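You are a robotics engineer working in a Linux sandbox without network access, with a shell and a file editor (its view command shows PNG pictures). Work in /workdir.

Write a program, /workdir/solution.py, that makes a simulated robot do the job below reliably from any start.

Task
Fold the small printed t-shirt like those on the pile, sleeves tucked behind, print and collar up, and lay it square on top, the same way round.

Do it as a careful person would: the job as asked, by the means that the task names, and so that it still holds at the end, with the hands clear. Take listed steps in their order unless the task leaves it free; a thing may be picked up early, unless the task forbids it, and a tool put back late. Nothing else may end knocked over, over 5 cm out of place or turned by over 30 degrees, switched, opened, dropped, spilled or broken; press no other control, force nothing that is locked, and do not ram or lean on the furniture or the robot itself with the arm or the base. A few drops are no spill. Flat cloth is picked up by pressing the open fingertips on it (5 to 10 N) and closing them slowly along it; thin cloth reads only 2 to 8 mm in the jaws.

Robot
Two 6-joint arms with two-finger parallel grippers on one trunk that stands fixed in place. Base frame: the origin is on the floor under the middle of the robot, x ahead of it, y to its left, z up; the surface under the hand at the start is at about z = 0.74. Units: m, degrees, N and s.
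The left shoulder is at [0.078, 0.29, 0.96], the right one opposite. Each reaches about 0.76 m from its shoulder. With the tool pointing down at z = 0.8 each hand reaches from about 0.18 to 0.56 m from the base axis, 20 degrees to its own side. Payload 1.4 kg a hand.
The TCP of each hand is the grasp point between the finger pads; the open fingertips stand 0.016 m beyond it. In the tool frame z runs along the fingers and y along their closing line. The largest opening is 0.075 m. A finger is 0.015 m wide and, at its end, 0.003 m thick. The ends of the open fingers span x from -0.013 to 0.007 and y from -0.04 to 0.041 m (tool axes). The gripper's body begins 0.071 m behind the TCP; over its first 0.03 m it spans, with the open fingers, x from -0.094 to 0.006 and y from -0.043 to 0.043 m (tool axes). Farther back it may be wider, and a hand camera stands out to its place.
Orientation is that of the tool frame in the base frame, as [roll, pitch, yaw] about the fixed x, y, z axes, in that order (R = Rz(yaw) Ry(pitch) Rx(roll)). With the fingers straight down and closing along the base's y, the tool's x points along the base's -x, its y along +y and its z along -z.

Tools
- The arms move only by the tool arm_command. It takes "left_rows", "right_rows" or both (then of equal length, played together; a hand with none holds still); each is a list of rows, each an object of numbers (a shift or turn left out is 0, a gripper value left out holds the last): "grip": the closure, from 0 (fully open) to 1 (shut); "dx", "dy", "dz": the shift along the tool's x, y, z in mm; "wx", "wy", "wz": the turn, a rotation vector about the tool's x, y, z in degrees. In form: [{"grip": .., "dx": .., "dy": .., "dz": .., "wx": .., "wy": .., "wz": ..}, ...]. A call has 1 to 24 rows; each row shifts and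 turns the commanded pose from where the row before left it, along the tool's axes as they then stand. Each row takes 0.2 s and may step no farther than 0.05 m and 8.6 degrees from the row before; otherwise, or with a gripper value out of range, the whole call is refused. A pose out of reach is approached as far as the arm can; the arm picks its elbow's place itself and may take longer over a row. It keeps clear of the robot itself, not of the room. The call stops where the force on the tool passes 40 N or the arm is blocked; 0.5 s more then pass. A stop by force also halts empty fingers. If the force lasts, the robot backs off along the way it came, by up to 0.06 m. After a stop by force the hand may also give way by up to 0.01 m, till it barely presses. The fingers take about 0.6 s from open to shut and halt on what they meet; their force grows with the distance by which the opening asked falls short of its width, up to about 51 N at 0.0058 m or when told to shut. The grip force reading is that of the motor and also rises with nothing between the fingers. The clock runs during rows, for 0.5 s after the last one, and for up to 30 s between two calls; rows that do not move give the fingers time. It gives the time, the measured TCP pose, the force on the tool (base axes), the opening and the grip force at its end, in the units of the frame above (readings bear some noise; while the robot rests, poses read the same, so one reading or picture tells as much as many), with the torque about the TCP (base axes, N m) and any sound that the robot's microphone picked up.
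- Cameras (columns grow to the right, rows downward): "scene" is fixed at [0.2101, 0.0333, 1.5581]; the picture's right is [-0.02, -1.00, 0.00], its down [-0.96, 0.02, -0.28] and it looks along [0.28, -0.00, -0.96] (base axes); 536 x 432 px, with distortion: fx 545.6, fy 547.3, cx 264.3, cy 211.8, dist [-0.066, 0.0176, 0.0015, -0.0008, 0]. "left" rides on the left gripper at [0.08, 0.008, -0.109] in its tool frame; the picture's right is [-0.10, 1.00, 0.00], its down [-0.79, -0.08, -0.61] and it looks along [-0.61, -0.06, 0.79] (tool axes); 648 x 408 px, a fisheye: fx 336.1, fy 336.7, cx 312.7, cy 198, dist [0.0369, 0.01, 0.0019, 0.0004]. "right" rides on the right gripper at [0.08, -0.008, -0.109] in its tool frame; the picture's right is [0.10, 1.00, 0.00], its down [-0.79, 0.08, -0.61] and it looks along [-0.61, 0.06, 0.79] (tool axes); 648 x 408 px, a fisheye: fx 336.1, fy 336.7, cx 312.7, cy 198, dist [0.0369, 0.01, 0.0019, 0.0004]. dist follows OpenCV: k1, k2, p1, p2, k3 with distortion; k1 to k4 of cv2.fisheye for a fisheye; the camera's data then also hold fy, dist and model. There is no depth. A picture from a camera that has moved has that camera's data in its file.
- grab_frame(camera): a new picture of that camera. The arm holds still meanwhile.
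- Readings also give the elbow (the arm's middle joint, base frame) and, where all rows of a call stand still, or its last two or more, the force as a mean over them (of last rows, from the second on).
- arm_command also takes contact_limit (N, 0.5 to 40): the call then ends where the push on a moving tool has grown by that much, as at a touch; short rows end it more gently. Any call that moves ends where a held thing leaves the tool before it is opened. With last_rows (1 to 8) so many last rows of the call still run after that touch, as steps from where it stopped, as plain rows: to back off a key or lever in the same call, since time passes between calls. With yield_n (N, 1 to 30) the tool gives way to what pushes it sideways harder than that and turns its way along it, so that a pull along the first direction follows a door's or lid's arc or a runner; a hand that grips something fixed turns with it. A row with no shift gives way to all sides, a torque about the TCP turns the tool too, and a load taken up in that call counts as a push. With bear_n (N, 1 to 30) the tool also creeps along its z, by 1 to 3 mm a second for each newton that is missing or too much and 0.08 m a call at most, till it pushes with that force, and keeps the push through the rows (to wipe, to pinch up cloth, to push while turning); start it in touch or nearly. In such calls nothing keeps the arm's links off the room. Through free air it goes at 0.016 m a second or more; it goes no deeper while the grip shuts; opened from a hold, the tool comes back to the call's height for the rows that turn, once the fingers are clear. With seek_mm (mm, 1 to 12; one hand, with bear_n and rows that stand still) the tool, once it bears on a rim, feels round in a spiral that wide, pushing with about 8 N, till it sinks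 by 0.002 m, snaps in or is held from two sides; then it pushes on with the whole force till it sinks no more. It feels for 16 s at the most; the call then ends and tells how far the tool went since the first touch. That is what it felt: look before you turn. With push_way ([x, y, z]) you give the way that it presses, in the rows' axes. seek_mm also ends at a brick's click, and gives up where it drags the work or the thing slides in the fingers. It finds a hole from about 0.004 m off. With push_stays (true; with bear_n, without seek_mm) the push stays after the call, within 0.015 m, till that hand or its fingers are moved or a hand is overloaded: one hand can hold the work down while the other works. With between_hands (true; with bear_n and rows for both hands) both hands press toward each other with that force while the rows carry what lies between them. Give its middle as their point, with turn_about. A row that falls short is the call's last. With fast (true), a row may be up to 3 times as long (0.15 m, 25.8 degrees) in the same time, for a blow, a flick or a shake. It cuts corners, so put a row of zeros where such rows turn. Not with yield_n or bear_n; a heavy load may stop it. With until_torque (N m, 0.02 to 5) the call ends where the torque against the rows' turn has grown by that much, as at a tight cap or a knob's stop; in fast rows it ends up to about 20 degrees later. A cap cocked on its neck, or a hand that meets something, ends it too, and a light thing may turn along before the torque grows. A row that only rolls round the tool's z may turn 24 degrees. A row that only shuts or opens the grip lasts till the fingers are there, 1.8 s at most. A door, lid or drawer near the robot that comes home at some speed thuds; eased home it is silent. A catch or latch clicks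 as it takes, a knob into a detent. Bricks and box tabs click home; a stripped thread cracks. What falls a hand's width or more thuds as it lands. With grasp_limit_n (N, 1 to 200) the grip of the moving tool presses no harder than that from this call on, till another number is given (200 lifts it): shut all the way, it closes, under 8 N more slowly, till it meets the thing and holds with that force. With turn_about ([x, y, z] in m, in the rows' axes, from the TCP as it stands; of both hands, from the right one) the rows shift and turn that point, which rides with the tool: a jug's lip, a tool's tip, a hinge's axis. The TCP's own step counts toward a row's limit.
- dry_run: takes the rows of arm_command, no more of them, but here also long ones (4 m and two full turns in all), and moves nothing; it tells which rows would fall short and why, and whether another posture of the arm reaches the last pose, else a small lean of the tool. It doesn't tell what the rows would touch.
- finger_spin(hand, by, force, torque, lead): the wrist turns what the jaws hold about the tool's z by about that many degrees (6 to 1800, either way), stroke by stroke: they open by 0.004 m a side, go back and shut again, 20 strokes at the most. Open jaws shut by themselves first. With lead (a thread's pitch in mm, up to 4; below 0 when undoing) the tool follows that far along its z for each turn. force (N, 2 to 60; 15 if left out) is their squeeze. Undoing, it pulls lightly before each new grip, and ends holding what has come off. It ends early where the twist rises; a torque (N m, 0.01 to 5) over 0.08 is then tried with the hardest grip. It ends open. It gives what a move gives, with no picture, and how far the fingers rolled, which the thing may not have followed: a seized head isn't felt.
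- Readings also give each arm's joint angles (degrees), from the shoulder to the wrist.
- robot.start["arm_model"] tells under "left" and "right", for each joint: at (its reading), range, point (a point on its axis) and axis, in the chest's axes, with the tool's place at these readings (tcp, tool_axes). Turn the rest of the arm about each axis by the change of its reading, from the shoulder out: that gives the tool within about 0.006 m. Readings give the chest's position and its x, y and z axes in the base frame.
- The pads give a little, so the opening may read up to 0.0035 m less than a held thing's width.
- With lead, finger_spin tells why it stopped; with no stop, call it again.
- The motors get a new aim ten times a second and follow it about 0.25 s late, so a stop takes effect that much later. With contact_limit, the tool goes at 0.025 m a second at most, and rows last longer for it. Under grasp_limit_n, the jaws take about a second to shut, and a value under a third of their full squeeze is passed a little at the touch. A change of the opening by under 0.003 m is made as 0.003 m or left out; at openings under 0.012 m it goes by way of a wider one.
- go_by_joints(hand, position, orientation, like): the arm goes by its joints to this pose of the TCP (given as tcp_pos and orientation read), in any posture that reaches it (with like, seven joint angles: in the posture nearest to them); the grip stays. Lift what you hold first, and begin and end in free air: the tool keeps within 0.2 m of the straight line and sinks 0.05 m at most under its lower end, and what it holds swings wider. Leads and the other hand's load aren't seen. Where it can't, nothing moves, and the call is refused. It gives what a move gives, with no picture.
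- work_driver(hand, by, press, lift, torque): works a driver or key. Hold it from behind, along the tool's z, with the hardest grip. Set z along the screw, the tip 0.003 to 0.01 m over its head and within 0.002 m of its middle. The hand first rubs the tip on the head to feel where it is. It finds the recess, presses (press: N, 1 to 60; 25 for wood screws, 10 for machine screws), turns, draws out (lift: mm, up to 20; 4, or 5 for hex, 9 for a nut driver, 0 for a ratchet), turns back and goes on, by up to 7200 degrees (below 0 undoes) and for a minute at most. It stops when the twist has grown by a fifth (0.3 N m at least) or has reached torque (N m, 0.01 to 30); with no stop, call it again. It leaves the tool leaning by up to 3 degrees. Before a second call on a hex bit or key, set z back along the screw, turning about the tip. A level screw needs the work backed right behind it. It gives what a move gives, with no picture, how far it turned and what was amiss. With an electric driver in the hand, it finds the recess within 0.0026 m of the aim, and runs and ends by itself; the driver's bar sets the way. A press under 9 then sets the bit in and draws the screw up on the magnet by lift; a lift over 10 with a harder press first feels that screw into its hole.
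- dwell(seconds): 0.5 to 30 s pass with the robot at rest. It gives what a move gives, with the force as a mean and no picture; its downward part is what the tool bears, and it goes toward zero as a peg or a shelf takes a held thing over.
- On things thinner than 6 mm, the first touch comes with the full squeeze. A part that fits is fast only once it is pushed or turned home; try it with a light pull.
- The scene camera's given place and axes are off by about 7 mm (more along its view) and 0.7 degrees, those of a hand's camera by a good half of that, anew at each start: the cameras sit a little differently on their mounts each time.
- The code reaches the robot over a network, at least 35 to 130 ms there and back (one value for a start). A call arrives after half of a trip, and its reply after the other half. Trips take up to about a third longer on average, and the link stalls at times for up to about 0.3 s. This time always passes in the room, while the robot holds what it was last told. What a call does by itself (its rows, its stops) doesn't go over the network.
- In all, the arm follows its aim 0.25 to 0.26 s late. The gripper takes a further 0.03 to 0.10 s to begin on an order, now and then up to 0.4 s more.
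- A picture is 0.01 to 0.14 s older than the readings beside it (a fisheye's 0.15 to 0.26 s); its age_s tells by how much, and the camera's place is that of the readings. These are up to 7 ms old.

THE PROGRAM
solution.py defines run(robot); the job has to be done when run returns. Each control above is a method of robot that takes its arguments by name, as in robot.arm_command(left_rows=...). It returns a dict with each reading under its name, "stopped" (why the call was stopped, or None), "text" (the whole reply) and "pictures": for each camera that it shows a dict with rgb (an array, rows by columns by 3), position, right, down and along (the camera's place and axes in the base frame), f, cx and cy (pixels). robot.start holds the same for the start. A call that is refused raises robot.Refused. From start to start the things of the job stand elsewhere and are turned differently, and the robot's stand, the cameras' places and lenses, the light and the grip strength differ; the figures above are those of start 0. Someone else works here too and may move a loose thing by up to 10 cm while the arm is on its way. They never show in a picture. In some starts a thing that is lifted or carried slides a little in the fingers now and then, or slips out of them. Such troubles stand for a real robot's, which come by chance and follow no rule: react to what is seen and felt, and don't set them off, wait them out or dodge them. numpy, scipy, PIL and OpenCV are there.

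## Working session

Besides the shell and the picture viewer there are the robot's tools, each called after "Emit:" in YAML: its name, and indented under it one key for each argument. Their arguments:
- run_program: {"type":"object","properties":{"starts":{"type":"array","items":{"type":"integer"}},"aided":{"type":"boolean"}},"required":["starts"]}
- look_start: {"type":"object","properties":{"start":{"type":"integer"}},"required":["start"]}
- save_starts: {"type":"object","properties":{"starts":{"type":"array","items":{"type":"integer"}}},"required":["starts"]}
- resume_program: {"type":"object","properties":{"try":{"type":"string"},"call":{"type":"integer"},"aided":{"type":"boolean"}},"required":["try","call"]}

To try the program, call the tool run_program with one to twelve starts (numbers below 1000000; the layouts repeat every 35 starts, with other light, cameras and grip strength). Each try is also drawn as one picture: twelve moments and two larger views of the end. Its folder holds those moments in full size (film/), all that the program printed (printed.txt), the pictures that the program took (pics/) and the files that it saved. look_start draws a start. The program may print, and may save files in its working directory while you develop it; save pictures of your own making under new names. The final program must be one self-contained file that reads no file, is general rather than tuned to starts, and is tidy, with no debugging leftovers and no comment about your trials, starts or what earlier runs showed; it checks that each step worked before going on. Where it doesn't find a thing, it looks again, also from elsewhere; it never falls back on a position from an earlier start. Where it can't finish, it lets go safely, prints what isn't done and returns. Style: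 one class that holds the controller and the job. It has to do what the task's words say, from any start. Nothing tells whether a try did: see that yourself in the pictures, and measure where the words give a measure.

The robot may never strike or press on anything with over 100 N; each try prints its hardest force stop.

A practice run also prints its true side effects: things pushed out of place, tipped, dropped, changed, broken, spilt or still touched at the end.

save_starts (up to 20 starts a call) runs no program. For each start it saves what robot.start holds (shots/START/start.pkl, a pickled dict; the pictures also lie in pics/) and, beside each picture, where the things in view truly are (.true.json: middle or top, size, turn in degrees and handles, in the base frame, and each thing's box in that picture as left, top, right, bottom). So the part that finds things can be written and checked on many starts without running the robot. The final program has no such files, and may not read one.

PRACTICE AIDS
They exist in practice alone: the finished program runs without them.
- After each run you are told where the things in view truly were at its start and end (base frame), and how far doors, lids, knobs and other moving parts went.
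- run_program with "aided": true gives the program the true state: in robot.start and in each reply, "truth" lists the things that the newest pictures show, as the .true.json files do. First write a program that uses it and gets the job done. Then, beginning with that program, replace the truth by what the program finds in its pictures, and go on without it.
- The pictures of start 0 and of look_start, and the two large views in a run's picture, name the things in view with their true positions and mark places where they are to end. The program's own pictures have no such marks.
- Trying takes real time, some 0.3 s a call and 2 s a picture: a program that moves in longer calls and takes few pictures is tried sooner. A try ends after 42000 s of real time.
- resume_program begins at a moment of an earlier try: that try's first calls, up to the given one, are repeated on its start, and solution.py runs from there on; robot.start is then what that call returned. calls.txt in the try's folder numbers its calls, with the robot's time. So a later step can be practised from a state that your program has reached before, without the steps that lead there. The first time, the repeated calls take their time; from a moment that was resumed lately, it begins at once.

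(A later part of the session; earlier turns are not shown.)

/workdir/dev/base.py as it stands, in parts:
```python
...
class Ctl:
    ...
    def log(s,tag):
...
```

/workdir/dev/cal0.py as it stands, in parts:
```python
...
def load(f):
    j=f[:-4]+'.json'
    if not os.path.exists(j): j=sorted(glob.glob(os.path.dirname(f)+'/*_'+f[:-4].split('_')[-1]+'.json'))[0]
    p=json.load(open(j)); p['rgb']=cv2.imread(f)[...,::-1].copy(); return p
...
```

```bash
cd /workdir && cat > dev/cal6.py <<'EOF'
import sys; sys.path.insert(0,'/workdir/dev')
from cal3 import *
ALL=dict(pickle.load(open('/tmp/all.pkl','rb')))
for n in ('start22r','start24r'):
  for k in ALL[n]:
    w=np.linalg.lstsq(k['J'][3:,3:],k['y'][3:],rcond=None)[0]
    print(np.degrees(k['q']).round(0),k['x']*100,'z-axis',k['R'][:,2]*10,'err',k['y'][:3]*1000,'w',np.degrees(w),'rest',(k['y'][:3]-k['J'][:3,3:]@w)*1000,'sd',np.sqrt(np.diag(k['C']))[:3]*1000)
  print()
EOF
python3 dev/cal6.py; grep -h 'tcp_pos\|orientation' -m4 /dev/null; python3 -c "
import pickle
for i in (22,24):
    s=pickle.load(open(f'/workdir/shots/{i}/start.pkl','rb')); print(s['right_tcp_pos'],s['right_orientation'],s['right_joint angles'],s['arm_model']['right']['point'][0],s['chest position'])"
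```

```text
[ -4.  34.  66.  83.  92. -48.] [ 43.5 -36.   94. ] z-axis [ -0.6  -0.3 -10. ] err [5.6 0.6 1.7] w [-3.7  2.2  0.3] rest [-10.4   8.3   3.1] sd [ 9.   8.2 17.3]
[ 29.  45.  66.  51.  76. -57.] [50.9 -4.6 86.5] z-axis [ 1.5  3.5 -9.2] err [-11.8   8.5   9.9] w [-6.2  2.4  0.1] rest [-39.8   2.1   3.7] sd [3.3 0.9 1.2]
[ 29.  47.  66.  52.  79. -55.] [50.2 -5.3 84.4] z-axis [ 1.3  2.9 -9.5] err [-6.7 12.  11.8] w [-6.1  1.9 -0.7] rest [-34.1   4.3   7.1] sd [3.  0.8 0.9]
[ 25.  38.  82.  36.  78. -72.] [53.4 -8.4 85.3] z-axis [ 2.8  3.5 -8.9] err [-12.9   6.6  12.1] w [-5.8  2.2  0.6] rest [-37.7   3.    2.7] sd [3.9 0.8 0.9]
[ 36.  53.  40.  75.  87. -62.] [49.1 -1.4 91.6] z-axis [ 1.5  1.8 -9.7] err [-4.9 18.  18.2] w [-9.5  1.2 -0.1] rest [-41.1  -4.   11.1] sd [5.8 1.7 2. ]
[ 24.  51.  62.  50.  68. -20.] [50.2 -4.2 83.4] z-axis [ 0.9  4.4 -8.9] err [-7.8  8.8  9.3] w [-5.6  2.4 -1.3] rest [-34.3   5.9   8.4] sd [1.3 0.8 0.7]
[30. 40. 82. 37. 85. -4.] [47.1 -4.5 83.2] z-axis [ 2.7  2.5 -9.3] err [-8.5 14.6 11.2] w [-5.9  1.2 -0.8] rest [-33.4   5.1   5.8] sd [0.9 0.8 0.9]
[34. 42. 70. 39. 95.  2.] [51.3 -1.2 88. ] z-axis [ 4.6  2.  -8.7] err [-10.2  22.8  23.3] w [-6.9  2.  -0.3] rest [-37.7  12.   11.9] sd [4.8 2.2 1.1]
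[31. 44. 77. 31. 85.  8.] [50.4 -1.2 83.2] z-axis [ 3.6  3.1 -8.8] err [-4.4 13.1 14.8] w [-6.4  2.  -0.1] rest [-31.2   4.6   6.1] sd [1.8 1.2 1.1]
[37. 29. 91. 33. 97. 18.] [43.9 -2.5 86.9] z-axis [ 4.2  1.7 -8.9] err [-7.4 22.  18.9] w [-6.7  1.  -1.1] rest [-32.6   7.9   9.8] sd [1.3 1.3 0.9]
[ 53.  44.  76.  36. 108.  11.] [41.   7.2 83.4] z-axis [ 4.8  1.1 -8.7] err [-16.9  22.7  12.7] w [-6.4  1.5 -0.2] rest [-36.8   4.4   4.4] sd [0.7 2.9 1.4]
[35. 45. 51. 63. 90. 14.] [47.5 -0.  92.5] z-axis [ 2.9  2.1 -9.3] err [-1.8 22.5 16.2] w [-7.3  3.3 -0. ] rest [-34.4  12.8   9.8] sd [2.1 2.7 1.4]
[ 51.  46.  54.  73. 103.  18.] [36.8  3.3 90.2] z-axis [ 2.5 -0.5 -9.7] err [-13.5  26.3   6.2] w [-7.9  1.2 -0.9] rest [-39.1   1.8   6.7] sd [0.8 2.8 1.1]
[ 53.  61.  44.  58. 111.  27.] [42.4 10.2 83. ] z-axis [ 4.5 -0.  -8.9] err [-13.9  21.2  12.8] w [-7.   1.6 -0.8] rest [-36.2   0.7   6.9] sd [0.7 1.9 0.9]
[44. 53. 32. 81. 93. 31.] [40.7  5.4 94. ] z-axis [ 2.   1.2 -9.7] err [-3.5 22.9 10.5] w [-8.9  2.2 -1.1] rest [-37.2   0.7   7. ] sd [2.1 2.8 1.1]
[ 52.  74.  21.  72. 112.  28.] [43.7  9.7 82. ] z-axis [ 4.3 -0.7 -9. ] err [-13.4  28.3  28.1] w [-10.1   0.8  -0.4] rest [-42.8  -4.8  23.5] sd [2.1 1.8 1. ]
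[47. 71. 18. 77. 98. 52.] [42.9 10.6 84.9] z-axis [ 2.6  0.7 -9.6] err [-16.9  10.8   6.7] w [-7.1  2.3 -1.3] rest [-44.   -6.8   2.8] sd [2.4 2.9 0.9]
[40. 73. 18. 63. 98. 60.] [52.4 10.  84.6] z-axis [ 4.2  1.6 -8.9] err [-15.9  10.2  15.9] w [-6.4  1.5 -1.6] rest [-39.7  -2.6   6. ] sd [1.4 2.  1. ]
[ 54.  51.  54.  62. 118.  84.] [41.2  9.7 87.1] z-axis [ 4.9 -1.2 -8.7] err [-28.6 -10.7 -26.9] w [-1.7  3.1 -1. ] rest [-40.3  -9.8 -30.9] sd [5.1 2.  1. ]
[-5. 25. 80. 74. 88. 29.] [ 41.4 -30.2  94.1] z-axis [  0.3   0.4 -10. ] err [ 6.6 -1.6  3.9] w [-8.2  2.7  0.6] rest [-29.4   9.5   9.4] sd [3.5 2.4 4.8]
[-5. 35. 73. 74. 87.  8.] [ 43.3 -31.8  90.6] z-axis [ -0.3   0.5 -10. ] err [0.7 0.4 1. ] w [-6.   1.6  0.1] rest [-25.3   7.6   6.5] sd [4.1 3.9 6.9]
[ 29.  17. 102.  34.  86. -28.] [ 44.  -10.1  90.3] z-axis [ 3.8  2.8 -8.8] err [-7.3 14.5 21.1] w [-5.9  2.   0.3] rest [-32.2   7.8  11.9] sd [1.5 2.3 1.7]
[ 39.  55.  42.  63.  94. -15.] [48.8  2.1 88.8] z-axis [ 3.   1.6 -9.4] err [ 0.1 27.9 27.9] w [-10.4   1.4  -0.3] rest [-38.3   2.5  18.7] sd [3.2 2.4 1.2]
[37. 61. 31. 62. 90.  3.] [51.6  4.7 88.8] z-axis [ 3.4  2.6 -9. ] err [-4.  22.6 29.8] w [-8.6  2.  -0.9] rest [-38.3   5.7  18.8] sd [5.  2.6 1.1]

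[-10.  17.  98.  79.  96. -22.] [ 29.8 -37.6  92.7] z-axis [-2.5 -0.6 -9.7] err [  6.5 -10.1   1.5] w [-4.8  1.1  1. ] rest [-12.5  -3.9   9.1] sd [ 5.7  8.1 17.7]
[-16.  -2. 113.  70.  92. -42.] [ 27.1 -39.2  93.6] z-axis [ -0.3  -0.2 -10. ] err [ 4.  -7.1  0.4] w [-3.9  0.9  0.4] rest [-11.8   0.1   2.3] sd [ 5.2  9.5 17.3]
[ 20.  11. 112.  35.  74. -47.] [ 40.6 -14.9  88.6] z-axis [ 2.4  3.9 -8.9] err [ 3.2  1.5 10.7] w [-3.7  1.1  1.3] rest [-12.5  -1.    6.7] sd [2.1 0.9 0.8]
[ 36.  32.  94.  27.  79. -53.] [45.2 -1.3 84.4] z-axis [ 2.4  4.1 -8.8] err [-9.2  8.5  9.2] w [-4.9  1.1  1.6] rest [-26.9  -0.7   1.6] sd [4.4 2.3 0.8]
[ 28.  46.  70.  53.  65. -63.] [47.  -3.5 83.8] z-axis [-0.4  4.5 -8.9] err [-6.6  8.7  5.4] w [-5.6  1.8  1.4] rest [-30.1   2.    3.7] sd [2.2 0.6 0.5]
[ 34.  35.  70.  64.  79. -42.] [41.9 -4.3 90.9] z-axis [ 0.4  2.6 -9.6] err [-4.6 10.2  4.5] w [-5.3  1.5  0.9] rest [-26.5   0.5   3.2] sd [5.6 1.7 1.7]
[ 34.  34.  81.  55.  84. -30.] [41.2 -6.4 87. ] z-axis [ 0.9  1.7 -9.8] err [ 2.  11.8  7.9] w [-3.3  1.   0.1] rest [-12.2   5.9   7.3] sd [2.5 1.5 0.9]
[ 31.  33.  66.  74.  88. -23.] [41.2 -9.4 94.1] z-axis [ 0.7  1.  -9.9] err [2.2 9.6 5.2] w [-4.6  0.8  0.3] rest [-16.9   0.8   5.8] sd [3.1 1.7 1.1]
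[ 32.  51.  48.  74.  84. -30.] [45.7 -5.2 88.3] z-axis [ 0.2  1.5 -9.9] err [6.7 9.7 3.8] w [-3.3  1.4  0.9] rest [-7.7  5.3  4.3] sd [2.8 1.6 0.6]
[40. 62. 34. 80. 92. -5.] [43.3  0.2 86.3] z-axis [  0.8   0.2 -10. ] err [-0.2 11.   3.1] w [-4.1  1.1  0.3] rest [-16.5   1.7   4.5] sd [2.4 1.9 0.6]
[40. 37. 66. 74. 94. 22.] [37.2 -3.8 91.8] z-axis [  1.   -0.2 -10. ] err [-6.7  0.8 -4.5] w [-3.2  1.4 -0. ] rest [-20.6  -4.9  -3.2] sd [1.7 1.6 1.4]
[38. 34. 72. 60. 82.  4.] [39.4 -0.6 91.3] z-axis [ 1.1  2.6 -9.6] err [-2.5 10.7  7.1] w [-4.   2.2  1.3] rest [-20.5   4.2   6.4] sd [1.8 3.1 1. ]
[45. 21. 89. 60. 97.  3.] [33.7 -5.3 92.3] z-axis [ 2.1  0.4 -9.8] err [-2.7 10.3  7.9] w [-4.5  1.   0.9] rest [-19.1  -2.2   7.1] sd [1.5 2.  1.7]
[36. 35. 84. 43. 94. -7.] [44.  -4.4 85.6] z-axis [ 3.   1.3 -9.5] err [2.4 9.2 8.7] w [-4.3  0.9  0.5] rest [-14.5  -0.1   5.2] sd [5.  3.  1.6]
[44. 31. 90. 41. 99. 29.] [38.2  0.3 85.7] z-axis [ 3.2  1.  -9.4] err [-1.2  7.  10.3] w [-5.3  1.2  0.2] rest [-20.5  -6.8   6. ] sd [1.  1.5 0.7]
[ 46.   9. 108.  41.  96.  55.] [31.  -1.4 91.1] z-axis [ 3.2  2.  -9.3] err [ 0.5  6.5 12.5] w [-4.   1.5  0.8] rest [-15.1  -3.4   7.7] sd [2.  2.  1.4]
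[ 57.  46.  65.  58. 108.  62.] [34.4 10.  85.7] z-axis [ 3.6 -0.2 -9.3] err [-4.7  5.4  8.2] w [-5.8  1.1  0.7] rest [-21.8 -15.3   4.6] sd [3.8 4.1 1.1]
[ 57.  48.  60.  71. 112.  72.] [33.6  7.2 86. ] z-axis [ 3.2 -1.8 -9.3] err [-5.3 15.   6.3] w [-4.4  1.6  0.4] rest [-20.2   0.9   5.9] sd [1.3 1.7 0.7]
[ 38.  59.  44.  58. 103.  75.] [50.8  5.2 84.8] z-axis [ 3.8  0.1 -9.2] err [-10.9   0.   10.6] w [-5.9  1.2 -0.6] rest [-33.2 -12.6   3.3] sd [4.  1.5 1.1]
[44. 48. 54. 78. 94. 65.] [36.7  3.2 88.8] z-axis [  0.5  -0.4 -10. ] err [ 3.5 14.8  3.9] w [-3.7  3.2  1.2] rest [-16.1   9.7   6.3] sd [3.8 3.8 0.7]
[41. 62. 35. 81. 90. 54.] [40.9  4.4 86. ] z-axis [  0.3   0.3 -10. ] err [1.4 9.6 5.8] w [-4.2  1.5  1.1] rest [-16.3  -0.1   7.7] sd [1.  1.3 0.5]
[37. 61. 40. 73. 96. 39.] [45.1  0.5 84.2] z-axis [ 1.4 -0.2 -9.9] err [0.2 6.6 4.4] w [-3.3  1.   1.5] rest [-13.8  -1.    4.9] sd [0.9 1.2 0.5]
[31. 59. 39. 83. 69. 66.] [41.2  3.3 88.8] z-axis [-2.1  2.9 -9.3] err [-0.6  9.5 -0.6] w [-3.5  3.6  0.6] rest [-17.8  10.3   7.1] sd [1.4 3.6 0.6]
[45. 58. 25. 84. 98. 73.] [42.2  8.2 93.2] z-axis [ 2.6  0.6 -9.7] err [-3.9  6.4  7.7] w [-3.8  1.   1.1] rest [-18.8  -4.2   4.7] sd [2.  1.9 1. ]
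[-20.  -0. 109.  79.  86.  37.] [ 26.5 -33.6  95.6] z-axis [-0.9  1.1 -9.9] err [ -2.  -11.8  -6.6] w [-5.1  1.7  1.4] rest [-21.6   0.3   0.3] sd [ 4.5 11.1  7.7]

[0.3097, -0.1069, 0.9528] [179.9, -1.5, -179.2] [33.0, 18.8, 0.0, 89.0, 73.4, 89.1, 32.2] [0.06, -0.3, -0.0409] [0.0001, -0.0, 0.9599]
[0.2588, -0.0851, 1.0046] [-179.9, 0.1, -179.1] [41.7, 11.7, 0.0, 86.0, 82.3, 90.2, 40.8] [0.06, -0.3, -0.0409] [-0.0, -0.0001, 0.9601]
```

```bash
cd /workdir && python3 - <<'EOF'
import json,glob,re
for d in sorted(glob.glob('runs/01[1-4]_*')):
    L=[l for l in open(d+'/log.txt').read().split('\n')]
    R=[json.loads(l) for l in open(d+'/rec.jsonl')]; i=-1
    for l in L:
        if re.match(r'\w+ +t=',l): i+=1
        if l.strip().startswith('!') and ("can't take" in l or 'blocked' in l):
            r=R[i]; h='left' if 'left hand' in l else 'right'
            print(d[5:],r['tag'],h[0],[round(x) for k,x in enumerate(r[h]['q']) if k!=2],[round(x,2) for x in r[h]['p']],'F',r[h]['F'],re.sub(r'.*posture; |the commanded.*','',l.strip())[:70])
EOF
```

```text
011_start111 press r [36, 74, 45, 14, 90, 0] [0.6, 0.1, 0.76] F [-1.8, -1.4, 3.6] ! stopped in row 19 (right hand): the arm was blocked; 
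011_start181 press r [36, 74, 45, 14, 90, 0] [0.6, 0.1, 0.76] F [-1.9, -2.0, 3.3] ! stopped in row 18 (right hand): the arm was blocked; 
011_start181 lay l [-4, 68, 27, 83, 90, -94] [0.58, 0.38, 0.84] F [0.0, -0.6, -0.6] ! stopped in row 2 (left hand): the arm was blocked (arm near the othe
011_start216 press r [36, 74, 45, 14, 90, 0] [0.6, 0.1, 0.76] F [-2.0, -1.2, 3.2] ! stopped in row 19 (right hand): the arm was blocked; 
011_start41 press r [36, 74, 45, 14, 90, -1] [0.6, 0.1, 0.76] F [-1.4, -1.2, 3.1] ! stopped in row 19 (right hand): the arm was blocked; 
011_start41 lift l [37, 71, 17, 78, 110, -11] [0.52, 0.03, 0.87] F [-1.2, 0.2, 0.5] short by 0.016 m and 3.0 degrees)
011_start6 press r [36, 74, 45, 15, 90, -1] [0.6, 0.1, 0.76] F [-2.4, -0.9, 4.3] ! stopped in row 19 (right hand): the arm was blocked; 
011_start76 press r [36, 74, 46, 14, 90, 0] [0.6, 0.1, 0.76] F [-2.0, -2.1, 3.5] ! stopped in row 21 (right hand): the arm was blocked; 
013_start14 press l [28, 74, 45, 21, 93, 4] [0.64, -0.0, 0.75] F [0.0, 0.2, 2.4] ! stopped in row 11 (left hand): the arm was blocked; 
013_start14 lift l [39, 53, 16, 66, 70, -29] [0.49, -0.11, 1.06] F [-0.6, -0.8, -0.5] short by 0.035 m and 5.0 degrees)
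013_start22 lift l [35, 47, 21, 83, 59, -54] [0.45, -0.05, 1.05] F [-2.7, 2.1, -0.7] short by 0.006 m and 1.0 degrees)
013_start22 aside l [26, 60, 9, 86, 89, 5] [0.53, 0.06, 0.99] F [1.6, -0.6, 1.9] ! stopped in row 18 (left hand): the arm was blocked; 
013_start24 aside r [-24, 6, 92, 83, 90, -14] [0.29, -0.42, 0.99] F [-1.5, 0.2, -1.4] ! stopped in row 17 (right hand): the arm was blocked; 
013_start3 press r [30, 74, 44, 21, 94, 6] [0.63, 0.02, 0.75] F [-0.3, -1.1, 1.7] ! stopped in row 11 (right hand): the arm was blocked; 
013_start3 lay r [28, 75, 19, 67, 119, 21] [0.6, -0.1, 0.83] F [-1.0, -0.3, 0.3] short by 0.01 m and 1.0 degrees)
013_start38 press r [30, 74, 44, 21, 95, 6] [0.63, 0.02, 0.75] F [-2.0, -0.7, 3.5] ! stopped in row 11 (right hand): the arm was blocked; 
014_start22 pic_right r [40, 73, 18, 63, 98, 60] [0.52, 0.1, 0.85] F [-2.2, -1.3, -0.1] short by 0.021 m and 4.0 degrees)
```

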